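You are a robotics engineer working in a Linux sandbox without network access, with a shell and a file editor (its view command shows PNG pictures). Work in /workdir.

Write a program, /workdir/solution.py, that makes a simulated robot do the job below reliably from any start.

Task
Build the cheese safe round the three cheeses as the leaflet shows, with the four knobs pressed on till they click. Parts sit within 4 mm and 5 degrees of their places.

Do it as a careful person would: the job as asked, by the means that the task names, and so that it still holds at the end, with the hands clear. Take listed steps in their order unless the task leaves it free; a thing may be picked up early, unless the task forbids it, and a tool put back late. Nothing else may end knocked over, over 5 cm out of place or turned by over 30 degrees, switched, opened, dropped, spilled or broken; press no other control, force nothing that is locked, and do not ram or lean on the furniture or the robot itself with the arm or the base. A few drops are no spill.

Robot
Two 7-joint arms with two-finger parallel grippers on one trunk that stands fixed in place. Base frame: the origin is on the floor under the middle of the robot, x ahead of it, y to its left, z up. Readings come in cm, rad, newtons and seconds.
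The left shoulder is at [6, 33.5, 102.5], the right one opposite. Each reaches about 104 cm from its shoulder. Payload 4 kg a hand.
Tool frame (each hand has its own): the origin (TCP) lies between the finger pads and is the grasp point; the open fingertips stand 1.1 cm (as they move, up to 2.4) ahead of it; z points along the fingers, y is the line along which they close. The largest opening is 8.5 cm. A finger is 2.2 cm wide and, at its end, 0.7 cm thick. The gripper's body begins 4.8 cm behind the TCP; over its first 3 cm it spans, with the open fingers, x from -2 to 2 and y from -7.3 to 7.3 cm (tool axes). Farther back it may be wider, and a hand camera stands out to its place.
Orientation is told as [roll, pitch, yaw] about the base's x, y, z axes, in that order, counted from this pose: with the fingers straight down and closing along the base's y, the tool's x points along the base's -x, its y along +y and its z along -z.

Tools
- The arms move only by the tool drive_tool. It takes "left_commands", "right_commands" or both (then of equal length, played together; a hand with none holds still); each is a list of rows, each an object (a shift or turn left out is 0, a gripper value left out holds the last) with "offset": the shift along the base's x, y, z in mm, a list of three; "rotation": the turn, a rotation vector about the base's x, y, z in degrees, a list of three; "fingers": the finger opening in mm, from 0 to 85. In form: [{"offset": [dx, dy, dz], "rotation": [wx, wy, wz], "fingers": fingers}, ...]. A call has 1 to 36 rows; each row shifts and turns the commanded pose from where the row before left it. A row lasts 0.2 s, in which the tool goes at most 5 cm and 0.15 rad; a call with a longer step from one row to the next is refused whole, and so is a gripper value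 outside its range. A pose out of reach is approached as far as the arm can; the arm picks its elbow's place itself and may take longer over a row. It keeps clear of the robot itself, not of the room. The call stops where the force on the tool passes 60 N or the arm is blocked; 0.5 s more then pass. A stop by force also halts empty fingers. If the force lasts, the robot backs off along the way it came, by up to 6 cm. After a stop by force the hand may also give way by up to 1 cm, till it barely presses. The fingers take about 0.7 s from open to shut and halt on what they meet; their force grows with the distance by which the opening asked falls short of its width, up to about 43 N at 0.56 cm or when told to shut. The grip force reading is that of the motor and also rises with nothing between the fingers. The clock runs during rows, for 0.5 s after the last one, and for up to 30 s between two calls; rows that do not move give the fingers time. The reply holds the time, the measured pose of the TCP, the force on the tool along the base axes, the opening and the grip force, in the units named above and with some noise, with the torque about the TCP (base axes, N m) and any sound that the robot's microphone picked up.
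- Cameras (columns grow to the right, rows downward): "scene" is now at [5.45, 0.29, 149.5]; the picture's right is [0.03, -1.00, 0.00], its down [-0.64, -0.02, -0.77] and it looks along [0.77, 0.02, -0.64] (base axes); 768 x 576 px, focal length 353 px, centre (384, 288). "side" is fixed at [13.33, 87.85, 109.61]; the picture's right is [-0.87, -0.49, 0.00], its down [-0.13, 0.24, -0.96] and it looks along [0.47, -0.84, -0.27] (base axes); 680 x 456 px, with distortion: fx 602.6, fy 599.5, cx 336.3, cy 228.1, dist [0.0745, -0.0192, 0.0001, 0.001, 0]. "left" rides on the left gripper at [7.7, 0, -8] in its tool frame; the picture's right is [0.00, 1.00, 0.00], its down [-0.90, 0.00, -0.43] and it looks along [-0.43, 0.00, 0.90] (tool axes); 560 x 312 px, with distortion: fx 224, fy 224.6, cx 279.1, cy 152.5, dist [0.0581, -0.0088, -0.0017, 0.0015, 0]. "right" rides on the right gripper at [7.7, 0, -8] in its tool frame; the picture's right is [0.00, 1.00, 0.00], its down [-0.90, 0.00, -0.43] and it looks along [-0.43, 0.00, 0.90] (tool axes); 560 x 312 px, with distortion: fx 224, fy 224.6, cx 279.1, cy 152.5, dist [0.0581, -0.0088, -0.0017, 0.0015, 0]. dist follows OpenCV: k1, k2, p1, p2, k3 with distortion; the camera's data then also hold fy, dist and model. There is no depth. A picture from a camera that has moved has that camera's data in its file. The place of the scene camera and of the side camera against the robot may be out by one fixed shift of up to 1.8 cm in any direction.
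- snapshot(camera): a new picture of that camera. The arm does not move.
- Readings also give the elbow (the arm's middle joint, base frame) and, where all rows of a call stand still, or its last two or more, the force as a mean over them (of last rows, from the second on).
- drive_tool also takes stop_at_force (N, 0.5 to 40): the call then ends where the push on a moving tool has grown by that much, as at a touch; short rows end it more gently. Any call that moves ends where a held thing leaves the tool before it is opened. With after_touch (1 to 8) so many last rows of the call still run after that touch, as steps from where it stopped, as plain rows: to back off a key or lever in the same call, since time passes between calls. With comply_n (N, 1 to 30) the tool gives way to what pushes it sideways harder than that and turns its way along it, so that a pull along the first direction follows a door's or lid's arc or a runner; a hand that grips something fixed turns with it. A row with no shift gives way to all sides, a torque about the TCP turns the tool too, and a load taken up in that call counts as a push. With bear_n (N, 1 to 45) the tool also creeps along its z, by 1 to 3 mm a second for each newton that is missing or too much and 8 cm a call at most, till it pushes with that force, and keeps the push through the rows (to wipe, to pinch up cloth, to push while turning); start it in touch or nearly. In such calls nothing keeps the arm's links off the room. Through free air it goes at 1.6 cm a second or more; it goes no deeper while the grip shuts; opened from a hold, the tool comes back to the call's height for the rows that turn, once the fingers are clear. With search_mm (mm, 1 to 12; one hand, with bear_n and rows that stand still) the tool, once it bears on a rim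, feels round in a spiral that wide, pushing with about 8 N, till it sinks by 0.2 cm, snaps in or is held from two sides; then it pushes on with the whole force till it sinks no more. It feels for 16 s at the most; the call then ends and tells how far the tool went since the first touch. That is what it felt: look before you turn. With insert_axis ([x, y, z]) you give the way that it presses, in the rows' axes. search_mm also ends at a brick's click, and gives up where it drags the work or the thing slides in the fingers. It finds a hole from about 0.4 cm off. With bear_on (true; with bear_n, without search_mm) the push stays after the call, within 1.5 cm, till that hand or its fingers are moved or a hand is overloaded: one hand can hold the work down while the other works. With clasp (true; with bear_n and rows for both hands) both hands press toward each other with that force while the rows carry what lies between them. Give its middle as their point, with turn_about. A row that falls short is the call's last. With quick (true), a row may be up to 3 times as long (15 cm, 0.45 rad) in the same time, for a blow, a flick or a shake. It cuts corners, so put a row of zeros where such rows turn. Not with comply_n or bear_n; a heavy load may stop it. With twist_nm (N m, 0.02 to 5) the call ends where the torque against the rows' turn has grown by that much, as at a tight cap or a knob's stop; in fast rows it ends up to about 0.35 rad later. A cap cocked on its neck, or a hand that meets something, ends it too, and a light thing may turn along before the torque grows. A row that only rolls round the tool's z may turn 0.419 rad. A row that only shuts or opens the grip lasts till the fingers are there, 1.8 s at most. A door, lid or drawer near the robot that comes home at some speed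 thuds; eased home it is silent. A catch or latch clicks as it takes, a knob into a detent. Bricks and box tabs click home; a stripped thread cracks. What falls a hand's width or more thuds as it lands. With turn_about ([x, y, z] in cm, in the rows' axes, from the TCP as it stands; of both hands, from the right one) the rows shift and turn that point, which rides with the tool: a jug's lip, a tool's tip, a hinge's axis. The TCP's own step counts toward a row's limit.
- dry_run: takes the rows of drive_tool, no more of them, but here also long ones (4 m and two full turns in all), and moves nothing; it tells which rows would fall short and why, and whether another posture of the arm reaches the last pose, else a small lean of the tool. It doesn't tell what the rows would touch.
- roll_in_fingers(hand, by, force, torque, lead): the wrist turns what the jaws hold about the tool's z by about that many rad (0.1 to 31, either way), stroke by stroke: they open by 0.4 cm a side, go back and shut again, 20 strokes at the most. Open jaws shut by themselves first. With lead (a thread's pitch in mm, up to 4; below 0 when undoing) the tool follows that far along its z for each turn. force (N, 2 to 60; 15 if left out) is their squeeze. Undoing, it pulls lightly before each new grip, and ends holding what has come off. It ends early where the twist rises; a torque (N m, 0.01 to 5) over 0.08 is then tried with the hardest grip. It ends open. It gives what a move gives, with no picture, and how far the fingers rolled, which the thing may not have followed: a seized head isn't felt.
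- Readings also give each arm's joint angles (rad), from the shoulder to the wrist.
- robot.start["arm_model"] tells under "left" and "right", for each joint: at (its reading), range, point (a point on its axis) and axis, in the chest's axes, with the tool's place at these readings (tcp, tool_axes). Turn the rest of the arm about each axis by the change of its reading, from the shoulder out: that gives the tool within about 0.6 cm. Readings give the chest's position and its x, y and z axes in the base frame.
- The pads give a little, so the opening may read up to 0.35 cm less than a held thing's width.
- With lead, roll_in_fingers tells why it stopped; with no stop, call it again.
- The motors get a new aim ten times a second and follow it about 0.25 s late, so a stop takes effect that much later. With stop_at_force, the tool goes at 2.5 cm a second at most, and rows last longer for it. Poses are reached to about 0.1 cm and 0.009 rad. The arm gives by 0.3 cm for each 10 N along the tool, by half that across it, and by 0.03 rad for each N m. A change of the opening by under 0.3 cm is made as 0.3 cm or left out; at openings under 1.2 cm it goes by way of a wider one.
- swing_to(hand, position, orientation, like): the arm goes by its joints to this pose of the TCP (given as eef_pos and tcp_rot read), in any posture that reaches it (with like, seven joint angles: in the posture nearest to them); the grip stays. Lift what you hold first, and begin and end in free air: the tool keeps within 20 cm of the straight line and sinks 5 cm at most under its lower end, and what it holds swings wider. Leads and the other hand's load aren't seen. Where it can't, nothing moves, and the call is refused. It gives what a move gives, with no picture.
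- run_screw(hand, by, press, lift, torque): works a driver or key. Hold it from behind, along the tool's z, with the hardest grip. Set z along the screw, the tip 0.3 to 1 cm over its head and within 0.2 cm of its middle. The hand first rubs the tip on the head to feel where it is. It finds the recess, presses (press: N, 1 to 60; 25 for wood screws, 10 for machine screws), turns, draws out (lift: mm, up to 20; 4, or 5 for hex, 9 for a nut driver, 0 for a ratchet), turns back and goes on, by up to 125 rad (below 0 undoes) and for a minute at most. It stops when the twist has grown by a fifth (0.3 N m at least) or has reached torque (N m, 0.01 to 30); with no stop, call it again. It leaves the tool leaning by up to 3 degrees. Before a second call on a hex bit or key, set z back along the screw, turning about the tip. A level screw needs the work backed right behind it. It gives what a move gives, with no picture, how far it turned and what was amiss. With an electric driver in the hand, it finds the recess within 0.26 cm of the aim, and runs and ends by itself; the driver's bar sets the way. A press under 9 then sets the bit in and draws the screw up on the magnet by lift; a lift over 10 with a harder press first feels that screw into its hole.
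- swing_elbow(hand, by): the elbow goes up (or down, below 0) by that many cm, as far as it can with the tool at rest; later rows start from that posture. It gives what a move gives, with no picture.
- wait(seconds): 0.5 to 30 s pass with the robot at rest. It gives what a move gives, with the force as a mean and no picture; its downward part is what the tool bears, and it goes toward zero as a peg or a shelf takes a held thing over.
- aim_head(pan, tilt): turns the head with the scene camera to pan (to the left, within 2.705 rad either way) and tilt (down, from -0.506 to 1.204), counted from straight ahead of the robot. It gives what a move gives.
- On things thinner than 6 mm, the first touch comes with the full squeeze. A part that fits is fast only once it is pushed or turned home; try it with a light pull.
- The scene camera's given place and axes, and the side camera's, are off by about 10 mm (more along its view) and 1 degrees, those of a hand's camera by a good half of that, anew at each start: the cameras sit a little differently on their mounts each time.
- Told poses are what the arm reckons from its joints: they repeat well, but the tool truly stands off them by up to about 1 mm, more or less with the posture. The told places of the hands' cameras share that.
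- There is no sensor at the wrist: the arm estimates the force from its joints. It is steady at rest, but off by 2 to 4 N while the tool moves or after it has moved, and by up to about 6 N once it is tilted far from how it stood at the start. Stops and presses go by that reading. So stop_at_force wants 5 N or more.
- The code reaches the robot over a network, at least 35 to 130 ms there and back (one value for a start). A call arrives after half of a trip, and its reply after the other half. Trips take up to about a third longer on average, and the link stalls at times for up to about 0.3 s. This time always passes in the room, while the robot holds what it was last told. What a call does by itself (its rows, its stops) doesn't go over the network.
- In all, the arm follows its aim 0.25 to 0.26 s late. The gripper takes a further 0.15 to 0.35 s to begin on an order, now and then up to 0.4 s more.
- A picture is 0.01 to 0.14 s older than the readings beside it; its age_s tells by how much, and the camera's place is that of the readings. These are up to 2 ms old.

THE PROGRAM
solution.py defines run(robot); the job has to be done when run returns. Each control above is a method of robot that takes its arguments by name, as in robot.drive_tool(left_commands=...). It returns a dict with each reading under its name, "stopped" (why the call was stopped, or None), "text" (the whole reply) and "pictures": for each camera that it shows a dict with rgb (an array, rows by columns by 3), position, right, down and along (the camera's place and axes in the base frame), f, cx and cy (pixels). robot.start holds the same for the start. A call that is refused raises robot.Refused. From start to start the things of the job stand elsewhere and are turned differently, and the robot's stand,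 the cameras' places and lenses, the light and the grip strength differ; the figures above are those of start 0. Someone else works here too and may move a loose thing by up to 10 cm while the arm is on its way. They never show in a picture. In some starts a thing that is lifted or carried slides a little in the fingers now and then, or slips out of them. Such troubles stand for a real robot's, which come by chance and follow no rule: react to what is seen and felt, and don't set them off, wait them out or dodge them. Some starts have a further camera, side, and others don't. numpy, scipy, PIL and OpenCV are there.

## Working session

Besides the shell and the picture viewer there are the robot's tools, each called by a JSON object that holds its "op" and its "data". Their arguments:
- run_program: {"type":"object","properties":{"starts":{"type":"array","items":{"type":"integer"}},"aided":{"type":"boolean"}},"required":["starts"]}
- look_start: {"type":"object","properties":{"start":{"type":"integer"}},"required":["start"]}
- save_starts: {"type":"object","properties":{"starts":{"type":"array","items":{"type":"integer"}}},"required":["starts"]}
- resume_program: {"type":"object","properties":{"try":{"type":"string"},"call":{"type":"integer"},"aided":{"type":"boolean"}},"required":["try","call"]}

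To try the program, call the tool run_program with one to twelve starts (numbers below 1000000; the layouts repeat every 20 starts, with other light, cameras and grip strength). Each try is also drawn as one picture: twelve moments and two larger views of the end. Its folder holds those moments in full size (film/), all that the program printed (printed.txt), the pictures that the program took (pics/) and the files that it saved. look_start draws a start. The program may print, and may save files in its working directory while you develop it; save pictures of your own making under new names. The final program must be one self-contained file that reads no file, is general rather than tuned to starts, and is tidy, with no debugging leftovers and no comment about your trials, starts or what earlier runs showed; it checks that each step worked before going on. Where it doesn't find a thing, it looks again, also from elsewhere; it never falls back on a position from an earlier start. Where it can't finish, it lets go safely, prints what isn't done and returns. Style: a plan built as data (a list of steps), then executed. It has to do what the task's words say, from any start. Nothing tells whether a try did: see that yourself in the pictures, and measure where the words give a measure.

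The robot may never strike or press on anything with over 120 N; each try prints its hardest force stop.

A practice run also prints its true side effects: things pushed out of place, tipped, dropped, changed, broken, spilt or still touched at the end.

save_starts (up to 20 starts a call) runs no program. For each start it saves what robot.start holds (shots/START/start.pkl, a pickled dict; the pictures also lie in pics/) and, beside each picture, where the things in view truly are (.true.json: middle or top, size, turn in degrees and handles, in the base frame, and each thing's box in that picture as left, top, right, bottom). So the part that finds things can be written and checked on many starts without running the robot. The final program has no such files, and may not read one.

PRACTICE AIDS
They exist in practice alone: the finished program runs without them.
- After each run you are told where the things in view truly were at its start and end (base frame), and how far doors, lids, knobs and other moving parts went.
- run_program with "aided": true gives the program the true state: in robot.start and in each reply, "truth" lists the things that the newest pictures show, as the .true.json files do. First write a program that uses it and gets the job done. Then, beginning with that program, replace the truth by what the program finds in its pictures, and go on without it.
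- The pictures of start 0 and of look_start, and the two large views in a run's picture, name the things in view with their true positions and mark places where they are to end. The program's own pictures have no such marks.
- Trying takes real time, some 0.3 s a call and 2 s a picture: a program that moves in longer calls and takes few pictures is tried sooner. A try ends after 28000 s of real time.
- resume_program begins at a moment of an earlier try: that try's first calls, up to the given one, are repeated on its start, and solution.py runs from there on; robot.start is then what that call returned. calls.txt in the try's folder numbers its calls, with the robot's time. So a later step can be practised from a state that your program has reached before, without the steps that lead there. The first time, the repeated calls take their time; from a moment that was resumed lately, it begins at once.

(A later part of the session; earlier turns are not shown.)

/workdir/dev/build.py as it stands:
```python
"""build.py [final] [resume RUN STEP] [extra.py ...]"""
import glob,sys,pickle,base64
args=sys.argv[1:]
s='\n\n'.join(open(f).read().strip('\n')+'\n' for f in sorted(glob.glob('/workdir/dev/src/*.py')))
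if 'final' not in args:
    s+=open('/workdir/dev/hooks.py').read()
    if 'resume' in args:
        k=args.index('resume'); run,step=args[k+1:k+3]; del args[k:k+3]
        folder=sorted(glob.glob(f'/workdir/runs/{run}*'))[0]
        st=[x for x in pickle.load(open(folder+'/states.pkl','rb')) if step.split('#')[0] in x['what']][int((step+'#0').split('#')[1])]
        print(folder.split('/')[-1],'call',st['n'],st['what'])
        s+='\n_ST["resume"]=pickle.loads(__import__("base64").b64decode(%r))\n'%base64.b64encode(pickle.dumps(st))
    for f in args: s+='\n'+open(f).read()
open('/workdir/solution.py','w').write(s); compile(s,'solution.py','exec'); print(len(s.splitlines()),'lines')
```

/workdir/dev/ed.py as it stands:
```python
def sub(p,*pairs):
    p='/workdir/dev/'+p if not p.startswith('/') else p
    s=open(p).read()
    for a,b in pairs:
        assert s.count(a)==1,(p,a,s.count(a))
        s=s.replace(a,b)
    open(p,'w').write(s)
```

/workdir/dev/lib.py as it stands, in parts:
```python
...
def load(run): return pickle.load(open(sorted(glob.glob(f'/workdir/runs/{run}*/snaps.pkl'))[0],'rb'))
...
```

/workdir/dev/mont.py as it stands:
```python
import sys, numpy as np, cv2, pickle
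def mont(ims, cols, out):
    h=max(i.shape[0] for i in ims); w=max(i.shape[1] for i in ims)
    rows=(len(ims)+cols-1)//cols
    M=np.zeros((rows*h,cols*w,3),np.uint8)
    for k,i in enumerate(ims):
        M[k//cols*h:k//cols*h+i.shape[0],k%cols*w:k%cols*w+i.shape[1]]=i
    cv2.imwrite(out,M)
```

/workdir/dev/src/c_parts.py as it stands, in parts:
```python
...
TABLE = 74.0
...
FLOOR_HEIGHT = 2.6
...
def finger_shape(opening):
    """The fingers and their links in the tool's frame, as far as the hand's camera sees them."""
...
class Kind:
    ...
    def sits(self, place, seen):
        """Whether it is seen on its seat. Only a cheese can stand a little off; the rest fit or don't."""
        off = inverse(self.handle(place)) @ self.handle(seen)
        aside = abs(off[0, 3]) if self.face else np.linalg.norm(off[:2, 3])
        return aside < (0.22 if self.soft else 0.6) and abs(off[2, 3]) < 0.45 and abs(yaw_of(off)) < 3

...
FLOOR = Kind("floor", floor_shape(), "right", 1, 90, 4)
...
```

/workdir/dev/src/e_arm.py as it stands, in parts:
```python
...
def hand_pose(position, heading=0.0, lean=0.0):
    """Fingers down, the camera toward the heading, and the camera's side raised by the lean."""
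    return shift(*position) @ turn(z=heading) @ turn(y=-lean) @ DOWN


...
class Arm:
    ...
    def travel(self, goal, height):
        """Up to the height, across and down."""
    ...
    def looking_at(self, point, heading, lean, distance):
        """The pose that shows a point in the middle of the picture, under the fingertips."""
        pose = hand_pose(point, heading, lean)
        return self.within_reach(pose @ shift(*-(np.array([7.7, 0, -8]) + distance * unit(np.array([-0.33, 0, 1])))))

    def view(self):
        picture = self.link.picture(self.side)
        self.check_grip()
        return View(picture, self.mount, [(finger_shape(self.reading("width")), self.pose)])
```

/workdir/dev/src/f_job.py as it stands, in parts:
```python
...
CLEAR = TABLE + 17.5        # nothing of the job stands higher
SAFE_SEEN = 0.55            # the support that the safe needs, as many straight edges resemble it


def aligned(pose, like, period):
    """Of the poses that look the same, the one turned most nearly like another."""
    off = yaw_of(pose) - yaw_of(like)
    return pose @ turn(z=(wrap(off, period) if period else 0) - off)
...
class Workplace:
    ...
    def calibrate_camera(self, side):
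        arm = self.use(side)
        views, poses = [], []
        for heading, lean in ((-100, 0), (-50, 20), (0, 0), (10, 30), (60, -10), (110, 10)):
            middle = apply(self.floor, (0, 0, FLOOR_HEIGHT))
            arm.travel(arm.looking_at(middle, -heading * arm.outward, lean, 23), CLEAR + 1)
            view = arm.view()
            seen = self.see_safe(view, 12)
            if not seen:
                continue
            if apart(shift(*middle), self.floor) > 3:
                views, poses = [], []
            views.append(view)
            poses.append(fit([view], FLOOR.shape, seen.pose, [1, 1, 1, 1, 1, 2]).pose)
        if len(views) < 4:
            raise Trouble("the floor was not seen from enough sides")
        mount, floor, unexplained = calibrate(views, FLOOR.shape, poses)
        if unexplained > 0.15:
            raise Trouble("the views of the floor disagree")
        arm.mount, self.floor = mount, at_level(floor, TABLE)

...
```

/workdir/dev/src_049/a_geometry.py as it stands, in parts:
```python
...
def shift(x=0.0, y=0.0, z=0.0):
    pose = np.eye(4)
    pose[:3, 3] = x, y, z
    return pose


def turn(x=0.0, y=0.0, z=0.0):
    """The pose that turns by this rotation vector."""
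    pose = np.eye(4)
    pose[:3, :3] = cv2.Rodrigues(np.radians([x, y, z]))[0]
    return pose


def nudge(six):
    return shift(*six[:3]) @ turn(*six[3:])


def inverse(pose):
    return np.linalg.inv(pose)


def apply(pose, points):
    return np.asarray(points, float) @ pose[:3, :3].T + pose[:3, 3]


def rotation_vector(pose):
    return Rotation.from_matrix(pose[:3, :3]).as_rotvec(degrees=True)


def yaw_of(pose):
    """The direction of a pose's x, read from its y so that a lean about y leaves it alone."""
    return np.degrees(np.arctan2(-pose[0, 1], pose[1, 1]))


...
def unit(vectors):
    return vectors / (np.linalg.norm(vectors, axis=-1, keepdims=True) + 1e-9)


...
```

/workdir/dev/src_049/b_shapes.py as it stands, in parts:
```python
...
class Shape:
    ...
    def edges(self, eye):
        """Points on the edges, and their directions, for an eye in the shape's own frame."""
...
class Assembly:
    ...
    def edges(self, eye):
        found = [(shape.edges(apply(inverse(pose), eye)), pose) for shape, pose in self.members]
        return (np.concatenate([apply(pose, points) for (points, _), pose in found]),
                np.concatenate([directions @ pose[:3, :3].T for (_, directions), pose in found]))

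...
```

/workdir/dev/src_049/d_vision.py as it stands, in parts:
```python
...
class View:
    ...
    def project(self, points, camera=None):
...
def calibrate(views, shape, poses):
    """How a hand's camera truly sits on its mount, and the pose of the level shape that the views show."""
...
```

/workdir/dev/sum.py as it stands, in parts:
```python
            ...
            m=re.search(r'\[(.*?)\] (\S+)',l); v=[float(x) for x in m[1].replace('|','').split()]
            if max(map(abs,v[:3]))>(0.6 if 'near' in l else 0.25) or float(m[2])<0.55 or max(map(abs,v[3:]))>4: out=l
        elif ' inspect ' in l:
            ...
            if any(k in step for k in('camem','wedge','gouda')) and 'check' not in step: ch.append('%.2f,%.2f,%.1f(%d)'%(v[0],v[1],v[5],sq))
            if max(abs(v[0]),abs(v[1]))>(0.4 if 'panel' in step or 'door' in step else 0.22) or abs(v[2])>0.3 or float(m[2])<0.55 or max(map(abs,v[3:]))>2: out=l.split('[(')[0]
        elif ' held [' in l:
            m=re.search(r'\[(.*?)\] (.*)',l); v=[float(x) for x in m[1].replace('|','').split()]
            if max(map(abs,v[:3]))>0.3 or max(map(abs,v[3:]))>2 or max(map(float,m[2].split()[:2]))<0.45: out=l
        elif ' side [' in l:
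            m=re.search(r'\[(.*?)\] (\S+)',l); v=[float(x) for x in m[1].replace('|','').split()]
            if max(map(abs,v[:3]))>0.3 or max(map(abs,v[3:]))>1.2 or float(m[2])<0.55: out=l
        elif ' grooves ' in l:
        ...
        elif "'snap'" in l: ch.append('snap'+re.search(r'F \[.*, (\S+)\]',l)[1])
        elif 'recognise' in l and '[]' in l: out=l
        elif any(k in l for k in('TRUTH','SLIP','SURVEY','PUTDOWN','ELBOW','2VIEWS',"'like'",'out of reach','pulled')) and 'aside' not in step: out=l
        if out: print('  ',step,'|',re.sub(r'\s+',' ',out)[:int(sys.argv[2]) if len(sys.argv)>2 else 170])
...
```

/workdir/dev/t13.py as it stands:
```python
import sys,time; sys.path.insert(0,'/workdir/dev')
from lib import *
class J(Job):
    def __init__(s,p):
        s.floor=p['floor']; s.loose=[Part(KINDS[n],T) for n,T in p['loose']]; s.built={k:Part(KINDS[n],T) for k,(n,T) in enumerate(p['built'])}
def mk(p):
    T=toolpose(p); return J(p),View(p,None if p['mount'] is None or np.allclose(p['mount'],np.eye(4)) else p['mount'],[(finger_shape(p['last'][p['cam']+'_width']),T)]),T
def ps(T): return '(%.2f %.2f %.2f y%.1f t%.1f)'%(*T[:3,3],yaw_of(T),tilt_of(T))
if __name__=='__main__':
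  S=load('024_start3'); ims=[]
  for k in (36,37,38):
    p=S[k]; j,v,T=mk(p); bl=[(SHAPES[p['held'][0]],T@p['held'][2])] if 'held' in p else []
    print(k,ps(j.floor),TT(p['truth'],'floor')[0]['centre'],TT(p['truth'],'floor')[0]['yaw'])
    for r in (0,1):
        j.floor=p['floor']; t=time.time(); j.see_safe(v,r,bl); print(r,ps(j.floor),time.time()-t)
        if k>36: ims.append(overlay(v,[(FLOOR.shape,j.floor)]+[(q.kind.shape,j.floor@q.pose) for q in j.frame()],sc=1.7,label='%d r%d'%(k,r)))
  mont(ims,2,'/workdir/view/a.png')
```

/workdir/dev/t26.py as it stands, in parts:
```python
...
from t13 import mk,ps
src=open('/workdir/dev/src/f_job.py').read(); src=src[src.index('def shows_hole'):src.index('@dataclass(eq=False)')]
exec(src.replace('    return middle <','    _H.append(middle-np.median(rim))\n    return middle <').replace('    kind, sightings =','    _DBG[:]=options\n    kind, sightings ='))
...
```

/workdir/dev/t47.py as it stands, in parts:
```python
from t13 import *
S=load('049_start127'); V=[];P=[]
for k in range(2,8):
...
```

```bash
cd /workdir/dev; cat > t48.py <<'EOF'
"""how well designs of calibration views pin the mount down"""
from t13 import *
S=load('049_start127'); j,v0,T0=mk(S[3]); CAM=inverse(T0)@v0.told
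rng=np.random.default_rng(0)
class M(Marks):
    def __init__(s,view,shape,pose,reach):
        s.view=view; s.points,px,s.normals=view.edges(shape,view.F); px=view.project(apply(view.F,s.points),view.true)
        s.places=(px*s.normals).sum(1)+rng.normal(0,.3,len(px))
import lib
calibrate.__globals__['Marks']=M
def stand(point,h,lean,aside,d=23): return hand_pose(point,h,lean)@shift(y=aside)@shift(*-(np.array([7.7,0,-8])+d*unit(np.array([-.33,0,1]))))
def trial(design):
    F=shift(55,0,TABLE)@turn(z=rng.uniform(-20,20)); mount=nudge(np.r_[rng.normal(0,.35,2),rng.normal(0,.7),rng.normal(0,.4,3)]); V=[]
    for h,l,a in design:
        T=stand(apply(F,(0,0,2.6)),h,l,a); v=copy.copy(v0); v.told=v.camera=T@CAM; v.fingers=v.blockers=[(finger_shape(8.5),T)]
        v.true=shift(*rng.normal(0,.03,3))@T@turn(*rng.normal(0,.04,3))@CAM@mount; v.F=F; V.append(v)
    m,f,u=calibrate(V,FLOOR.shape,[F]*len(V)); e=inverse(mount)@m
    return np.r_[e[:3,3],rotation_vector(e),yaw_of(f)-yaw_of(F),u]
for name,d in (('now',[(-100,0,0),(-50,20,0),(0,0,0),(10,30,0),(60,-10,0),(110,10,0)]),
               ('alt',[(-100,0,10),(-50,20,-10),(0,0,10),(10,30,-10),(60,-10,10),(110,10,-10)]),
               ('two',[(-100,0,0),(-50,20,0),(0,0,12),(0,0,-12),(10,30,0),(60,-10,0),(110,10,0)]),
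               ('four',[(-100,0,0),(-50,20,0),(0,0,12),(0,0,-12),(10,30,0),(60,-10,0),(100,10,10),(100,10,-10)])):
    print(name,np.sqrt((np.array([trial(d) for _ in range(25)])**2).mean(0)))
EOF
python3 t48.py
```

```text
now [0.031 0.019 0.028 0.032 0.097 0.219 0.236 0.044]
alt [0.016 0.023 0.027 0.039 0.036 0.089 0.093 0.043]
two [0.026 0.027 0.031 0.04  0.049 0.1   0.102 0.047]
four [0.017 0.019 0.025 0.034 0.041 0.068 0.069 0.049]
```

```bash
cd /workdir/dev; python3 - <<'EOF'
from ed import sub
sub('src/f_job.py',
('''        for heading, lean in ((-100, 0), (-50, 20), (0, 0), (10, 30), (60, -10), (110, 10)):
            middle = apply(self.floor, (0, 0, FLOOR_HEIGHT))
            arm.travel(arm.looking_at(middle, -heading * arm.outward, lean, 23), CLEAR + 1)
''','''        for inward, lean, aside, distance in CALIBRATION_STANDS:
            middle, heading = apply(self.floor, (0, 0, FLOOR_HEIGHT)), -inward * arm.outward
            spot = middle + apply(turn(z=heading), (0, aside, 0))
            arm.travel(arm.looking_at(spot, heading, lean, distance), CLEAR + 1)
'''),
('''        if len(views) < 4:
''','''        if len(views) < 6:
'''),
('unexplained > 0.15','unexplained > 0.25'),
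('''as many straight edges resemble it
''','''as many straight edges resemble it

# Heading, lean, shift to the side and distance of the views of the floor that show how a hand's camera sits.
CALIBRATION_STANDS = ((-100, 0, 0, 23), (-50, 20, 0, 23), (0, 0, 12, 27), (0, 0, -12, 27), (10, 30, 0, 23),
                      (60, -10, 0, 23), (100, 10, 10, 27), (100, 10, -10, 27))
'''))
sub('sum.py',("""        elif 'recognise' in l and '[]' in l: out=l""","""        elif l.startswith('  calibrate'): ch.append('cal'+l.split(' y')[1].split()[0]+'/'+l.split()[-1])"""),
("""(0.6 if 'near' in l else 0.25)""","""(1.9 if 'near knob' in l else 0.6 if 'near' in l else 0.25)"""),
("""(0.4 if 'panel' in step or 'door' in step else 0.22)""","""(0.9 if 'panel' in step or 'door' in step else 0.3)"""),
("""'out of reach','pulled')""","""'out of reach')"""),("('TRUTH','SLIP'","('SLIP'"),
("""if max(map(abs,v[:3]))>0.3 or max(map(abs,v[3:]))>1.2 or""","""if max(map(abs,v[:3]))>0.7 or max(map(abs,v[3:]))>1.5 or"""),
("""if max(map(abs,v[:3]))>0.3 or max(map(abs,v[3:]))>2 or""","""if max(map(abs,v[:3]))>0.7 or max(map(abs,v[3:]))>2.5 or"""),
("float(m[2])<0.55 or max(map(abs,v[3:]))>2: out","float(m[2])<0.5 or max(map(abs,v[3:]))>2.5: out"))
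EOF
python3 build.py; cp -r src src_050
```

```text
2069 lines
```

{"op": "run_program", "data": {"starts": [133,134,135,138,139,140,142,144,145,147,156,157]}}

```text
start 133: the program ran to its end; ended at 1201 s after 849 calls; force stops 0; side effects: none; picture: runs/050_start133/film.png
truly, at the start (base frame, cm): cheese safe floor middle [57.5, 0.2, 75.3], turned -68.0 degrees; grooved post middle [48.8, -22.9, 81.4], turned -83.0 degrees; grooved post middle [49.5, -28.0, 81.4], turned 7.0 degrees; grooved post middle [50.1, -33.2, 81.4], turned -83.0 degrees; grooved post middle [50.8, -38.4, 81.4], turned 7.0 degrees; gauze panel middle [55.8, -29.8, 79.3], turned -83.0 degrees; gauze panel middle [59.8, -29.3, 79.3], turned -83.0 degrees; gauze panel middle [63.8, -28.8, 79.3], turned -83.0 degrees; sliding gauze door middle [68.1, -28.3, 81.1], turned -83.0 degrees; small camembert middle [44.1, 38.4, 75.7], turned -6.0 degrees; blue cheese wedge middle [43.3, 30.7, 76.0], turned -6.0 degrees; waxed gouda block middle [42.5, 23.8, 75.7], turned -6.0 degrees; cheese safe roof middle [58.9, 29.4, 76.5], turned -96.0 degrees; brass knob middle [42.7, -23.7, 75.4], turned -83.0 degrees; brass knob middle [43.3, -28.8, 75.4], turned -83.0 degrees; brass knob middle [44.0, -34.0, 75.4], turned -83.0 degrees
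truly, at the end (base frame, cm): cheese safe floor middle [54.1, -1.1, 75.3], turned -68.0 degrees; grooved post middle [58.1, 8.3, 81.9], turned 22.0 degrees; grooved post middle [44.7, 2.8, 81.9], turned 112.0 degrees; grooved post middle [63.5, -5.1, 81.9], turned -68.0 degrees; grooved post middle [50.2, -10.5, 81.9], turned -158.0 degrees; gauze panel middle [51.4, 5.5, 81.5], turned -158.0 degrees; gauze panel middle [60.7, 1.7, 81.5], turned -68.0 degrees; gauze panel middle [56.8, -7.8, 81.5], turned -158.0 degrees; sliding gauze door middle [47.5, -3.8, 83.3], turned -68.0 degrees; small camembert middle [55.2, 2.3, 77.9], turned -15.0 degrees; blue cheese wedge middle [57.6, -3.5, 78.2], turned 22.0 degrees; waxed gouda block middle [51.0, -2.5, 77.9], turned -68.0 degrees; cheese safe roof middle [54.2, -1.1, 88.7], turned -68.0 degrees; brass knob middle [58.4, 9.1, 88.9], turned -90.0 degrees; brass knob middle [64.3, -5.4, 88.9], turned -90.0 degrees; brass knob middle [43.9, 3.2, 88.9], turned -119.0 degrees
The cheese safe is built.

start 134: the program ran to its end; ended at 1217 s after 910 calls; force stops 0; side effects: none; picture: runs/050_start134/film.png
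truly, at the start (base frame, cm): cheese safe floor middle [54.2, -5.8, 75.3], turned -79.0 degrees; grooved post middle [45.4, -28.5, 81.4], turned -99.0 degrees; grooved post middle [44.6, -33.6, 81.4], turned -9.0 degrees; grooved post middle [43.8, -38.7, 81.4], turned -99.0 degrees; grooved post middle [43.0, -43.9, 81.4], turned -9.0 degrees; gauze panel middle [50.2, -37.1, 79.3], turned -99.0 degrees; gauze panel middle [54.2, -37.8, 79.3], turned -99.0 degrees; gauze panel middle [58.1, -38.4, 79.3], turned -99.0 degrees; sliding gauze door middle [62.4, -39.1, 81.1], turned -99.0 degrees; small camembert middle [40.2, 34.3, 75.7], turned 10.0 degrees; blue cheese wedge middle [41.5, 26.7, 76.0], turned 10.0 degrees; waxed gouda block middle [42.7, 19.9, 75.7], turned 10.0 degrees; cheese safe roof middle [56.9, 29.8, 76.5], turned -80.0 degrees; brass knob middle [39.3, -27.5, 75.4], turned -99.0 degrees; brass knob middle [38.5, -32.6, 75.4], turned -99.0 degrees; brass knob middle [37.7, -37.8, 75.4], turned -99.0 degrees
truly, at the end (base frame, cm): cheese safe floor middle [54.2, -5.8, 75.3], turned -79.0 degrees; grooved post middle [60.0, 2.6, 81.9], turned 11.0 degrees; grooved post middle [45.8, -0.1, 81.9], turned 100.0 degrees; grooved post middle [62.7, -11.5, 81.9], turned -79.0 degrees; grooved post middle [48.5, -14.2, 81.9], turned -169.0 degrees; gauze panel middle [52.9, 1.3, 81.5], turned -169.0 degrees; gauze panel middle [61.3, -4.4, 81.5], turned -79.0 degrees; gauze panel middle [55.6, -12.8, 81.5], turned -169.0 degrees; sliding gauze door middle [47.2, -7.1, 83.3], turned -79.0 degrees; small camembert middle [56.1, -2.7, 77.9], turned 21.0 degrees; blue cheese wedge middle [57.3, -8.8, 78.2], turned 11.0 degrees; waxed gouda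 block middle [51.0, -6.5, 77.9], turned -79.0 degrees; cheese safe roof middle [54.3, -5.8, 88.7], turned -79.0 degrees; brass knob middle [48.0, -14.9, 88.9], turned -153.0 degrees; brass knob middle [60.5, 3.3, 88.9], turned -90.0 degrees; brass knob middle [45.1, 0.4, 88.9], turned -158.0 degrees
The cheese safe is built.

start 135: the program ran to its end; ended at 1202 s after 894 calls; force stops 0; side effects: none; picture: runs/050_start135/film.png
truly, at the start (base frame, cm): cheese safe floor middle [62.3, 3.0, 75.3], turned -102.0 degrees; grooved post middle [55.9, -19.1, 81.4], turned -101.0 degrees; grooved post middle [54.9, -24.2, 81.4], turned -11.0 degrees; grooved post middle [53.9, -29.3, 81.4], turned -101.0 degrees; grooved post middle [52.9, -34.4, 81.4], turned -11.0 degrees; gauze panel middle [60.3, -27.9, 79.3], turned -101.0 degrees; gauze panel middle [64.3, -28.6, 79.3], turned -101.0 degrees; gauze panel middle [68.2, -29.4, 79.3], turned -101.0 degrees; sliding gauze door middle [72.4, -30.2, 81.1], turned -101.0 degrees; small camembert middle [52.2, 44.9, 75.7], turned -14.0 degrees; blue cheese wedge middle [50.3, 37.4, 76.0], turned -14.0 degrees; waxed gouda block middle [48.6, 30.7, 75.7], turned -14.0 degrees; cheese safe roof middle [65.6, 33.9, 76.5], turned -104.0 degrees; brass knob middle [49.8, -17.9, 75.4], turned -101.0 degrees; brass knob middle [48.8, -23.0, 75.4], turned -101.0 degrees; brass knob middle [47.8, -28.1, 75.4], turned -101.0 degrees
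truly, at the end (base frame, cm): cheese safe floor middle [53.5, 4.9, 75.3], turned -102.0 degrees; grooved post middle [59.1, -3.6, 81.9], turned -102.0 degrees; grooved post middle [62.0, 10.5, 81.9], turned -11.0 degrees; grooved post middle [45.0, -0.7, 81.9], turned 168.0 degrees; grooved post middle [47.9, 13.4, 81.9], turned 78.0 degrees; gauze panel middle [55.0, 11.9, 81.5], turned -12.0 degrees; gauze panel middle [60.5, 3.4, 81.5], turned -102.0 degrees; gauze panel middle [52.0, -2.1, 81.5], turned -12.0 degrees; sliding gauze door middle [46.4, 6.4, 83.3], turned -102.0 degrees; small camembert middle [56.4, 7.1, 77.9], turned -26.0 degrees; blue cheese wedge middle [55.1, 1.1, 78.2], turned -12.0 degrees; waxed gouda block middle [50.2, 5.5, 77.9], turned -101.0 degrees; cheese safe roof middle [53.5, 4.9, 88.7], turned -102.0 degrees; brass knob middle [62.7, 10.9, 88.9], turned -53.0 degrees; brass knob middle [59.5, -4.3, 88.9], turned -113.0 degrees; brass knob middle [44.3, -1.2, 88.9], turned -52.0 degrees
The cheese safe is built.

start 138: the program ran to its end; ended at 1293 s after 915 calls; force stops 0; side effects: none; picture: runs/050_start138/film.png
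truly, at the start (base frame, cm): cheese safe floor middle [67.1, -2.9, 75.3], turned -90.0 degrees; grooved post middle [61.5, -29.7, 81.4], turned -97.0 degrees; grooved post middle [60.9, -34.9, 81.4], turned -7.0 degrees; grooved post middle [60.3, -40.1, 81.4], turned -97.0 degrees; grooved post middle [59.7, -45.2, 81.4], turned -7.0 degrees; gauze panel middle [66.7, -38.2, 79.3], turned -97.0 degrees; gauze panel middle [70.6, -38.7, 79.3], turned -97.0 degrees; gauze panel middle [74.6, -39.2, 79.3], turned -97.0 degrees; sliding gauze door middle [78.9, -39.7, 81.1], turned -97.0 degrees; small camembert middle [54.9, 35.8, 75.7], turned 1.0 degrees; blue cheese wedge middle [54.9, 28.0, 76.0], turned 1.0 degrees; waxed gouda block middle [55.0, 21.1, 75.7], turned 1.0 degrees; cheese safe roof middle [70.6, 28.6, 76.5], turned -89.0 degrees; brass knob middle [55.4, -29.0, 75.4], turned -97.0 degrees; brass knob middle [54.8, -34.2, 75.4], turned -97.0 degrees; brass knob middle [54.1, -39.3, 75.4], turned -97.0 degrees
truly, at the end (base frame, cm): cheese safe floor middle [59.0, -2.9, 75.3], turned -90.0 degrees; grooved post middle [66.2, 4.3, 81.9], turned 0.0 degrees; grooved post middle [51.8, 4.3, 81.9], turned 90.0 degrees; grooved post middle [66.2, -10.0, 81.9], turned -90.0 degrees; grooved post middle [51.9, -10.1, 81.9], turned -180.0 degrees; gauze panel middle [59.0, 4.4, 81.5], turned -180.0 degrees; gauze panel middle [66.3, -2.9, 81.5], turned -90.0 degrees; gauze panel middle [59.0, -10.0, 81.5], turned -180.0 degrees; sliding gauze door middle [51.9, -2.9, 83.3], turned -90.0 degrees; small camembert middle [61.5, -0.1, 77.9], turned 1.0 degrees; blue cheese wedge middle [61.4, -6.3, 78.2], turned 0.0 degrees; waxed gouda block middle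 [55.6, -3.0, 77.9], turned -90.0 degrees; cheese safe roof middle [59.0, -2.9, 88.7], turned -90.0 degrees; brass knob middle [66.8, 5.0, 88.9], turned -67.0 degrees; brass knob middle [66.8, -10.7, 88.9], turned -98.0 degrees; brass knob middle [51.2, 4.9, 88.9], turned -156.0 degrees
The cheese safe is built.

start 139: the program ran to its end; ended at 1241 s after 907 calls; force stops 0; side effects: none; picture: runs/050_start139/film.png
truly, at the start (base frame, cm): cheese safe floor middle [63.8, -0.4, 75.3], turned -88.0 degrees; grooved post middle [55.0, -22.6, 81.4], turned -90.0 degrees; grooved post middle [55.0, -27.8, 81.4], turned 0.0 degrees; grooved post middle [55.0, -33.0, 81.4], turned -90.0 degrees; grooved post middle [55.0, -38.2, 81.4], turned 0.0 degrees; gauze panel middle [61.1, -30.3, 79.3], turned -90.0 degrees; gauze panel middle [65.1, -30.3, 79.3], turned -90.0 degrees; gauze panel middle [69.1, -30.3, 79.3], turned -90.0 degrees; sliding gauze door middle [73.4, -30.3, 81.1], turned -90.0 degrees; small camembert middle [51.3, 38.5, 75.7], turned 1.0 degrees; blue cheese wedge middle [51.4, 30.7, 76.0], turned 1.0 degrees; waxed gouda block middle [51.5, 23.8, 75.7], turned 1.0 degrees; cheese safe roof middle [67.1, 31.4, 76.5], turned -89.0 degrees; brass knob middle [48.8, -22.6, 75.4], turned -90.0 degrees; brass knob middle [48.8, -27.8, 75.4], turned -90.0 degrees; brass knob middle [48.8, -33.0, 75.4], turned -90.0 degrees
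truly, at the end (base frame, cm): cheese safe floor middle [58.1, -0.5, 75.3], turned -88.0 degrees; grooved post middle [65.1, 7.0, 81.9], turned 1.0 degrees; grooved post middle [50.7, 6.5, 81.9], turned 92.0 degrees; grooved post middle [65.5, -7.4, 81.9], turned -87.0 degrees; grooved post middle [51.1, -7.9, 82.0], turned -178.0 degrees; gauze panel middle [57.9, 6.7, 81.5], turned -178.0 degrees; gauze panel middle [65.2, -0.2, 81.5], turned -88.0 degrees; gauze panel middle [58.2, -7.7, 81.5], turned -178.0 degrees; sliding gauze door middle [50.8, -0.7, 83.3], turned -88.0 degrees; small camembert middle [60.4, 2.4, 77.9], turned 3.0 degrees; blue cheese wedge middle [60.6, -3.8, 78.2], turned 2.0 degrees; waxed gouda block middle [54.7, -0.7, 77.9], turned -89.0 degrees; cheese safe roof middle [58.1, -0.5, 88.7], turned -88.0 degrees; brass knob middle [65.7, 7.6, 88.9], turned -57.0 degrees; brass knob middle [66.1, -8.0, 88.9], turned -88.0 degrees; brass knob middle [50.1, 7.1, 88.9], turned -148.0 degrees
The cheese safe is built.

start 140: the program ran to its end; ended at 1242 s after 922 calls; force stops 0; side effects: none; picture: runs/050_start140/film.png
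truly, at the start (base frame, cm): cheese safe floor middle [67.4, 3.0, 75.3], turned -104.0 degrees; grooved post middle [58.7, -20.6, 81.4], turned -92.0 degrees; grooved post middle [58.5, -25.8, 81.4], turned -2.0 degrees; grooved post middle [58.3, -31.0, 81.4], turned -92.0 degrees; grooved post middle [58.2, -36.2, 81.4], turned -2.0 degrees; gauze panel middle [64.5, -28.6, 79.3], turned -92.0 degrees; gauze panel middle [68.5, -28.7, 79.3], turned -92.0 degrees; gauze panel middle [72.5, -28.8, 79.3], turned -92.0 degrees; sliding gauze door middle [76.8, -29.0, 81.1], turned -92.0 degrees; small camembert middle [57.2, 48.2, 75.7], turned -12.0 degrees; blue cheese wedge middle [55.6, 40.5, 76.0], turned -12.0 degrees; waxed gouda block middle [54.2, 33.8, 75.7], turned -12.0 degrees; cheese safe roof middle [71.1, 37.8, 76.5], turned -102.0 degrees; brass knob middle [52.5, -20.4, 75.4], turned -92.0 degrees; brass knob middle [52.3, -25.6, 75.4], turned -92.0 degrees; brass knob middle [52.1, -30.8, 75.4], turned -92.0 degrees
truly, at the end (base frame, cm): cheese safe floor middle [55.9, 6.0, 75.3], turned -105.0 degrees; grooved post middle [61.0, -2.7, 81.9], turned -104.0 degrees; grooved post middle [64.7, 11.2, 81.9], turned -15.0 degrees; grooved post middle [50.7, 14.8, 81.9], turned 75.0 degrees; grooved post middle [47.1, 0.9, 81.9], turned 166.0 degrees; gauze panel middle [57.7, 13.1, 81.5], turned -14.0 degrees; gauze panel middle [62.8, 4.2, 81.5], turned -105.0 degrees; gauze panel middle [54.1, -0.9, 81.5], turned -14.0 degrees; sliding gauze door middle [48.9, 7.8, 83.3], turned -104.0 degrees; small camembert middle [58.9, 8.2, 77.9], turned -26.0 degrees; blue cheese wedge middle [57.3, 2.2, 78.2], turned -14.0 degrees; waxed gouda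 block middle [52.6, 6.8, 77.9], turned -105.0 degrees; cheese safe roof middle [55.9, 6.0, 88.7], turned -104.0 degrees; brass knob middle [61.5, -3.5, 88.9], turned -106.0 degrees; brass knob middle [65.4, 11.6, 88.9], turned 163.0 degrees; brass knob middle [50.3, 15.5, 88.9], turned -167.0 degrees
The cheese safe is built.

start 142: the program ran to its end; ended at 1181 s after 890 calls; force stops 0; side effects: none; picture: runs/050_start142/film.png
truly, at the start (base frame, cm): cheese safe floor middle [62.1, 5.4, 75.3], turned -89.0 degrees; grooved post middle [55.3, -21.0, 81.4], turned -90.0 degrees; grooved post middle [55.3, -26.2, 81.4], turned 0.0 degrees; grooved post middle [55.2, -31.4, 81.4], turned -90.0 degrees; grooved post middle [55.2, -36.6, 81.4], turned 0.0 degrees; gauze panel middle [61.3, -28.8, 79.3], turned -90.0 degrees; gauze panel middle [65.3, -28.8, 79.3], turned -90.0 degrees; gauze panel middle [69.3, -28.9, 79.3], turned -90.0 degrees; sliding gauze door middle [73.6, -28.9, 81.1], turned -90.0 degrees; small camembert middle [48.8, 42.6, 75.7], turned 15.0 degrees; blue cheese wedge middle [50.8, 35.1, 76.0], turned 15.0 degrees; waxed gouda block middle [52.5, 28.4, 75.7], turned 15.0 degrees; cheese safe roof middle [65.8, 39.5, 76.5], turned -75.0 degrees; brass knob middle [49.1, -21.0, 75.4], turned -90.0 degrees; brass knob middle [49.0, -26.2, 75.4], turned -90.0 degrees; brass knob middle [49.0, -31.4, 75.4], turned -90.0 degrees
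truly, at the end (base frame, cm): cheese safe floor middle [53.3, 5.3, 75.3], turned -89.0 degrees; grooved post middle [60.4, 12.7, 81.9], turned 2.0 degrees; grooved post middle [45.9, 12.4, 81.9], turned 91.0 degrees; grooved post middle [60.6, -1.7, 81.9], turned -89.0 degrees; grooved post middle [46.3, -2.0, 81.9], turned -178.0 degrees; gauze panel middle [53.2, 12.5, 81.5], turned -179.0 degrees; gauze panel middle [60.6, 5.5, 81.5], turned -89.0 degrees; gauze panel middle [53.5, -1.8, 81.5], turned -179.0 degrees; sliding gauze door middle [46.1, 5.1, 83.3], turned -88.0 degrees; small camembert middle [55.7, 8.2, 77.9], turned 16.0 degrees; blue cheese wedge middle [55.7, 1.9, 78.2], turned 2.0 degrees; waxed gouda block middle [50.0, 5.2, 77.9], turned -89.0 degrees; cheese safe roof middle [53.3, 5.4, 88.7], turned -89.0 degrees; brass knob middle [60.9, 13.3, 88.9], turned -59.0 degrees; brass knob middle [61.3, -2.3, 88.9], turned -89.0 degrees; brass knob middle [45.3, 13.0, 88.9], turned -155.0 degrees
The cheese safe is built.

start 144: the program ran to its end; ended at 1304 s after 921 calls; force stops 0; side effects: none; picture: runs/050_start144/film.png
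truly, at the start (base frame, cm): cheese safe floor middle [68.9, -6.2, 75.3], turned -88.0 degrees; grooved post middle [59.1, -27.3, 81.4], turned -97.0 degrees; grooved post middle [58.5, -32.5, 81.4], turned -7.0 degrees; grooved post middle [57.9, -37.7, 81.4], turned -97.0 degrees; grooved post middle [57.3, -42.8, 81.4], turned -7.0 degrees; gauze panel middle [64.2, -35.8, 79.3], turned -97.0 degrees; gauze panel middle [68.2, -36.2, 79.3], turned -97.0 degrees; gauze panel middle [72.2, -36.7, 79.3], turned -97.0 degrees; sliding gauze door middle [76.4, -37.2, 81.1], turned -97.0 degrees; small camembert middle [58.0, 35.4, 75.7], turned -19.0 degrees; blue cheese wedge middle [55.5, 28.0, 76.0], turned -19.0 degrees; waxed gouda block middle [53.3, 21.5, 75.7], turned -19.0 degrees; cheese safe roof middle [70.5, 23.4, 76.5], turned -109.0 degrees; brass knob middle [52.9, -26.6, 75.4], turned -97.0 degrees; brass knob middle [52.3, -31.8, 75.4], turned -97.0 degrees; brass knob middle [51.7, -36.9, 75.4], turned -97.0 degrees
truly, at the end (base frame, cm): cheese safe floor middle [59.9, -6.2, 75.3], turned -88.0 degrees; grooved post middle [66.9, 1.2, 81.9], turned 2.0 degrees; grooved post middle [52.5, 0.8, 81.9], turned 92.0 degrees; grooved post middle [67.4, -13.2, 81.9], turned -89.0 degrees; grooved post middle [53.0, -13.6, 81.9], turned -178.0 degrees; gauze panel middle [59.7, 1.0, 81.5], turned -178.0 degrees; gauze panel middle [67.2, -5.9, 81.5], turned -88.0 degrees; gauze panel middle [60.2, -13.4, 81.5], turned -179.0 degrees; sliding gauze door middle [52.8, -6.4, 83.3], turned -88.0 degrees; small camembert middle [62.2, -3.3, 77.9], turned -16.0 degrees; blue cheese wedge middle [62.4, -9.5, 78.2], turned 2.0 degrees; waxed gouda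 block middle [56.5, -6.5, 77.9], turned -88.0 degrees; cheese safe roof middle [59.9, -6.2, 88.7], turned -88.0 degrees; brass knob middle [67.5, 1.9, 88.9], turned -97.0 degrees; brass knob middle [52.4, -14.2, 88.9], turned -35.0 degrees; brass knob middle [51.9, 1.3, 88.9], turned -155.0 degrees
The cheese safe is built.

start 145: the program ran to its end; ended at 1166 s after 897 calls; force stops 0; side effects: none; picture: runs/050_start145/film.png
truly, at the start (base frame, cm): cheese safe floor middle [48.5, -1.0, 75.3], turned -94.0 degrees; grooved post middle [39.1, -23.7, 81.4], turned -80.0 degrees; grooved post middle [40.0, -28.8, 81.4], turned 10.0 degrees; grooved post middle [40.9, -33.9, 81.4], turned -80.0 degrees; grooved post middle [41.8, -39.0, 81.4], turned 10.0 degrees; gauze panel middle [46.5, -30.3, 79.3], turned -80.0 degrees; gauze panel middle [50.4, -29.6, 79.3], turned -80.0 degrees; gauze panel middle [54.3, -28.9, 79.3], turned -80.0 degrees; sliding gauze door middle [58.6, -28.2, 81.1], turned -80.0 degrees; small camembert middle [35.4, 39.6, 75.7], turned -10.0 degrees; blue cheese wedge middle [34.0, 31.9, 76.0], turned -10.0 degrees; waxed gouda block middle [32.8, 25.1, 75.7], turned -10.0 degrees; cheese safe roof middle [49.6, 29.7, 76.5], turned -100.0 degrees; brass knob middle [33.0, -24.7, 75.4], turned -80.0 degrees; brass knob middle [33.9, -29.8, 75.4], turned -80.0 degrees; brass knob middle [34.8, -35.0, 75.4], turned -80.0 degrees
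truly, at the end (base frame, cm): cheese safe floor middle [48.5, -1.0, 75.3], turned -94.0 degrees; grooved post middle [55.1, -8.7, 81.9], turned -94.0 degrees; grooved post middle [56.2, 5.7, 81.9], turned -4.0 degrees; grooved post middle [40.8, -7.6, 82.0], turned 176.0 degrees; grooved post middle [41.9, 6.7, 81.9], turned 86.0 degrees; gauze panel middle [55.7, -1.5, 81.5], turned -94.0 degrees; gauze panel middle [49.0, 6.2, 81.5], turned -4.0 degrees; gauze panel middle [48.0, -8.2, 81.5], turned -4.0 degrees; sliding gauze door middle [41.4, -0.4, 83.3], turned -94.0 degrees; small camembert middle [51.1, 1.6, 77.9], turned -14.0 degrees; blue cheese wedge middle [50.6, -4.6, 78.2], turned -4.0 degrees; waxed gouda block middle [45.1, -0.8, 77.9], turned -94.0 degrees; cheese safe roof middle [48.5, -1.0, 88.7], turned -94.0 degrees; brass knob middle [40.2, -8.2, 88.9], turned -24.0 degrees; brass knob middle [41.3, 7.4, 88.9], turned -144.0 degrees; brass knob middle [55.7, -9.4, 88.9], turned -83.0 degrees
The cheese safe is built.

start 147: the program ran to its end; ended at 1160 s after 865 calls; force stops 0; side effects: none; picture: runs/050_start147/film.png
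truly, at the start (base frame, cm): cheese safe floor middle [58.5, -4.9, 75.3], turned -105.0 degrees; grooved post middle [48.0, -31.1, 81.4], turned -68.0 degrees; grooved post middle [49.9, -36.0, 81.4], turned 22.0 degrees; grooved post middle [51.9, -40.8, 81.4], turned -68.0 degrees; grooved post middle [53.8, -45.6, 81.4], turned 22.0 degrees; gauze panel middle [56.6, -36.1, 79.3], turned -68.0 degrees; gauze panel middle [60.3, -34.6, 79.3], turned -68.0 degrees; gauze panel middle [64.0, -33.2, 79.3], turned -68.0 degrees; sliding gauze door middle [68.0, -31.6, 81.1], turned -68.0 degrees; small camembert middle [44.1, 33.3, 75.7], turned 4.0 degrees; blue cheese wedge middle [44.5, 25.5, 76.0], turned 4.0 degrees; waxed gouda block middle [45.0, 18.6, 75.7], turned 4.0 degrees; cheese safe roof middle [60.2, 27.0, 76.5], turned -86.0 degrees; brass knob middle [42.3, -33.4, 75.4], turned -68.0 degrees; brass knob middle [44.2, -38.2, 75.4], turned -68.0 degrees; brass knob middle [46.1, -43.1, 75.4], turned -68.0 degrees
truly, at the end (base frame, cm): cheese safe floor middle [58.6, -4.9, 75.3], turned -105.0 degrees; grooved post middle [63.7, -13.7, 81.9], turned -105.0 degrees; grooved post middle [67.4, 0.2, 81.9], turned -16.0 degrees; grooved post middle [49.8, -10.0, 81.9], turned 165.0 degrees; grooved post middle [53.5, 3.9, 81.9], turned 75.0 degrees; gauze panel middle [65.5, -6.8, 81.5], turned -105.0 degrees; gauze panel middle [60.5, 2.1, 81.5], turned -15.0 degrees; gauze panel middle [56.7, -11.9, 81.5], turned -15.0 degrees; sliding gauze door middle [51.7, -3.0, 83.3], turned -105.0 degrees; small camembert middle [61.6, -2.8, 77.9], turned 18.0 degrees; blue cheese wedge middle [60.0, -8.8, 78.2], turned -15.0 degrees; waxed gouda block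 middle [55.4, -4.1, 77.9], turned -105.0 degrees; cheese safe roof middle [58.6, -4.9, 88.7], turned -105.0 degrees; brass knob middle [49.0, -10.4, 88.9], turned 97.0 degrees; brass knob middle [64.1, -14.5, 88.9], turned -53.0 degrees; brass knob middle [68.1, 0.6, 88.9], turned -53.0 degrees
The cheese safe is built.

start 156: the program ran to its end; ended at 1254 s after 918 calls; force stops 0; side effects: none; picture: runs/050_start156/film.png
truly, at the start (base frame, cm): cheese safe floor middle [63.3, 0.7, 75.3], turned -92.0 degrees; grooved post middle [54.7, -22.7, 81.4], turned -89.0 degrees; grooved post middle [54.7, -27.9, 81.4], turned 1.0 degrees; grooved post middle [54.8, -33.1, 81.4], turned -89.0 degrees; grooved post middle [54.9, -38.3, 81.4], turned 1.0 degrees; gauze panel middle [60.9, -30.4, 79.3], turned -89.0 degrees; gauze panel middle [64.9, -30.3, 79.3], turned -89.0 degrees; gauze panel middle [68.9, -30.3, 79.3], turned -89.0 degrees; sliding gauze door middle [73.2, -30.2, 81.1], turned -89.0 degrees; small camembert middle [52.0, 39.7, 75.7], turned -16.0 degrees; blue cheese wedge middle [49.8, 32.2, 76.0], turned -16.0 degrees; waxed gouda block middle [47.9, 25.5, 75.7], turned -16.0 degrees; cheese safe roof middle [65.0, 28.3, 76.5], turned -106.0 degrees; brass knob middle [48.5, -22.8, 75.4], turned -89.0 degrees; brass knob middle [48.5, -28.0, 75.4], turned -89.0 degrees; brass knob middle [48.6, -33.2, 75.4], turned -89.0 degrees
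truly, at the end (base frame, cm): cheese safe floor middle [55.5, 0.9, 75.3], turned -92.0 degrees; grooved post middle [63.0, 7.9, 81.9], turned -2.0 degrees; grooved post middle [48.6, 8.4, 81.9], turned 88.0 degrees; grooved post middle [62.5, -6.5, 81.9], turned -92.0 degrees; grooved post middle [48.1, -6.0, 81.9], turned 178.0 degrees; gauze panel middle [55.8, 8.1, 81.5], turned -2.0 degrees; gauze panel middle [62.8, 0.7, 81.5], turned -92.0 degrees; gauze panel middle [55.3, -6.2, 81.5], turned -2.0 degrees; sliding gauze door middle [48.3, 1.2, 83.3], turned -92.0 degrees; small camembert middle [58.1, 3.7, 77.9], turned -18.0 degrees; blue cheese wedge middle [57.7, -2.5, 78.2], turned -2.0 degrees; waxed gouda block middle [52.2, 1.0, 77.9], turned -92.0 degrees; cheese safe roof middle [55.6, 1.0, 88.7], turned -92.0 degrees; brass knob middle [63.6, 8.5, 88.9], turned 179.0 degrees; brass knob middle [63.1, -7.1, 88.9], turned -92.0 degrees; brass knob middle [48.1, 9.0, 88.9], turned -151.0 degrees
The cheese safe is built.

start 157: the program ran to its end; ended at 1567 s after 1132 calls; force stops 0; side effects: none; picture: runs/050_start157/film.png
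truly, at the start (base frame, cm): cheese safe floor middle [48.8, -9.3, 75.3], turned -112.0 degrees; grooved post middle [39.5, -31.7, 81.4], turned -96.0 degrees; grooved post middle [38.9, -36.9, 81.4], turned -6.0 degrees; grooved post middle [38.3, -42.0, 81.4], turned -96.0 degrees; grooved post middle [37.8, -47.2, 81.4], turned -6.0 degrees; gauze panel middle [44.7, -40.1, 79.3], turned -96.0 degrees; gauze panel middle [48.7, -40.5, 79.3], turned -96.0 degrees; gauze panel middle [52.6, -41.0, 79.3], turned -96.0 degrees; sliding gauze door middle [56.9, -41.4, 81.1], turned -96.0 degrees; small camembert middle [33.4, 27.9, 75.7], turned -3.0 degrees; blue cheese wedge middle [33.0, 20.1, 76.0], turned -3.0 degrees; waxed gouda block middle [32.6, 13.2, 75.7], turned -3.0 degrees; cheese safe roof middle [48.7, 19.7, 76.5], turned -93.0 degrees; brass knob middle [33.3, -31.0, 75.4], turned -96.0 degrees; brass knob middle [32.7, -36.2, 75.4], turned -96.0 degrees; brass knob middle [32.2, -41.4, 75.4], turned -96.0 degrees
truly, at the end (base frame, cm): cheese safe floor middle [48.8, -9.3, 75.3], turned -112.0 degrees; grooved post middle [52.8, -18.7, 81.9], turned -112.0 degrees; grooved post middle [58.2, -5.3, 81.9], turned -22.0 degrees; grooved post middle [39.5, -13.3, 81.9], turned 158.0 degrees; grooved post middle [44.9, 0.0, 81.9], turned 68.0 degrees; gauze panel middle [51.6, -2.7, 81.5], turned -22.0 degrees; gauze panel middle [55.5, -12.0, 81.5], turned -112.0 degrees; gauze panel middle [46.2, -15.9, 81.5], turned -22.0 degrees; sliding gauze door middle [42.2, -6.6, 83.3], turned -112.0 degrees; small camembert middle [52.1, -7.7, 77.9], turned 96.0 degrees; blue cheese wedge middle [49.9, -13.3, 78.2], turned -22.0 degrees; waxed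 gouda block middle [45.7, -8.1, 77.9], turned -112.0 degrees; cheese safe roof middle [48.8, -9.3, 88.7], turned -112.0 degrees; brass knob middle [59.0, -5.0, 88.9], turned -89.0 degrees; brass knob middle [44.5, 0.8, 88.9], turned -29.0 degrees; brass knob middle [53.2, -19.5, 88.9], turned -91.0 degrees
The cheese safe is built.
```

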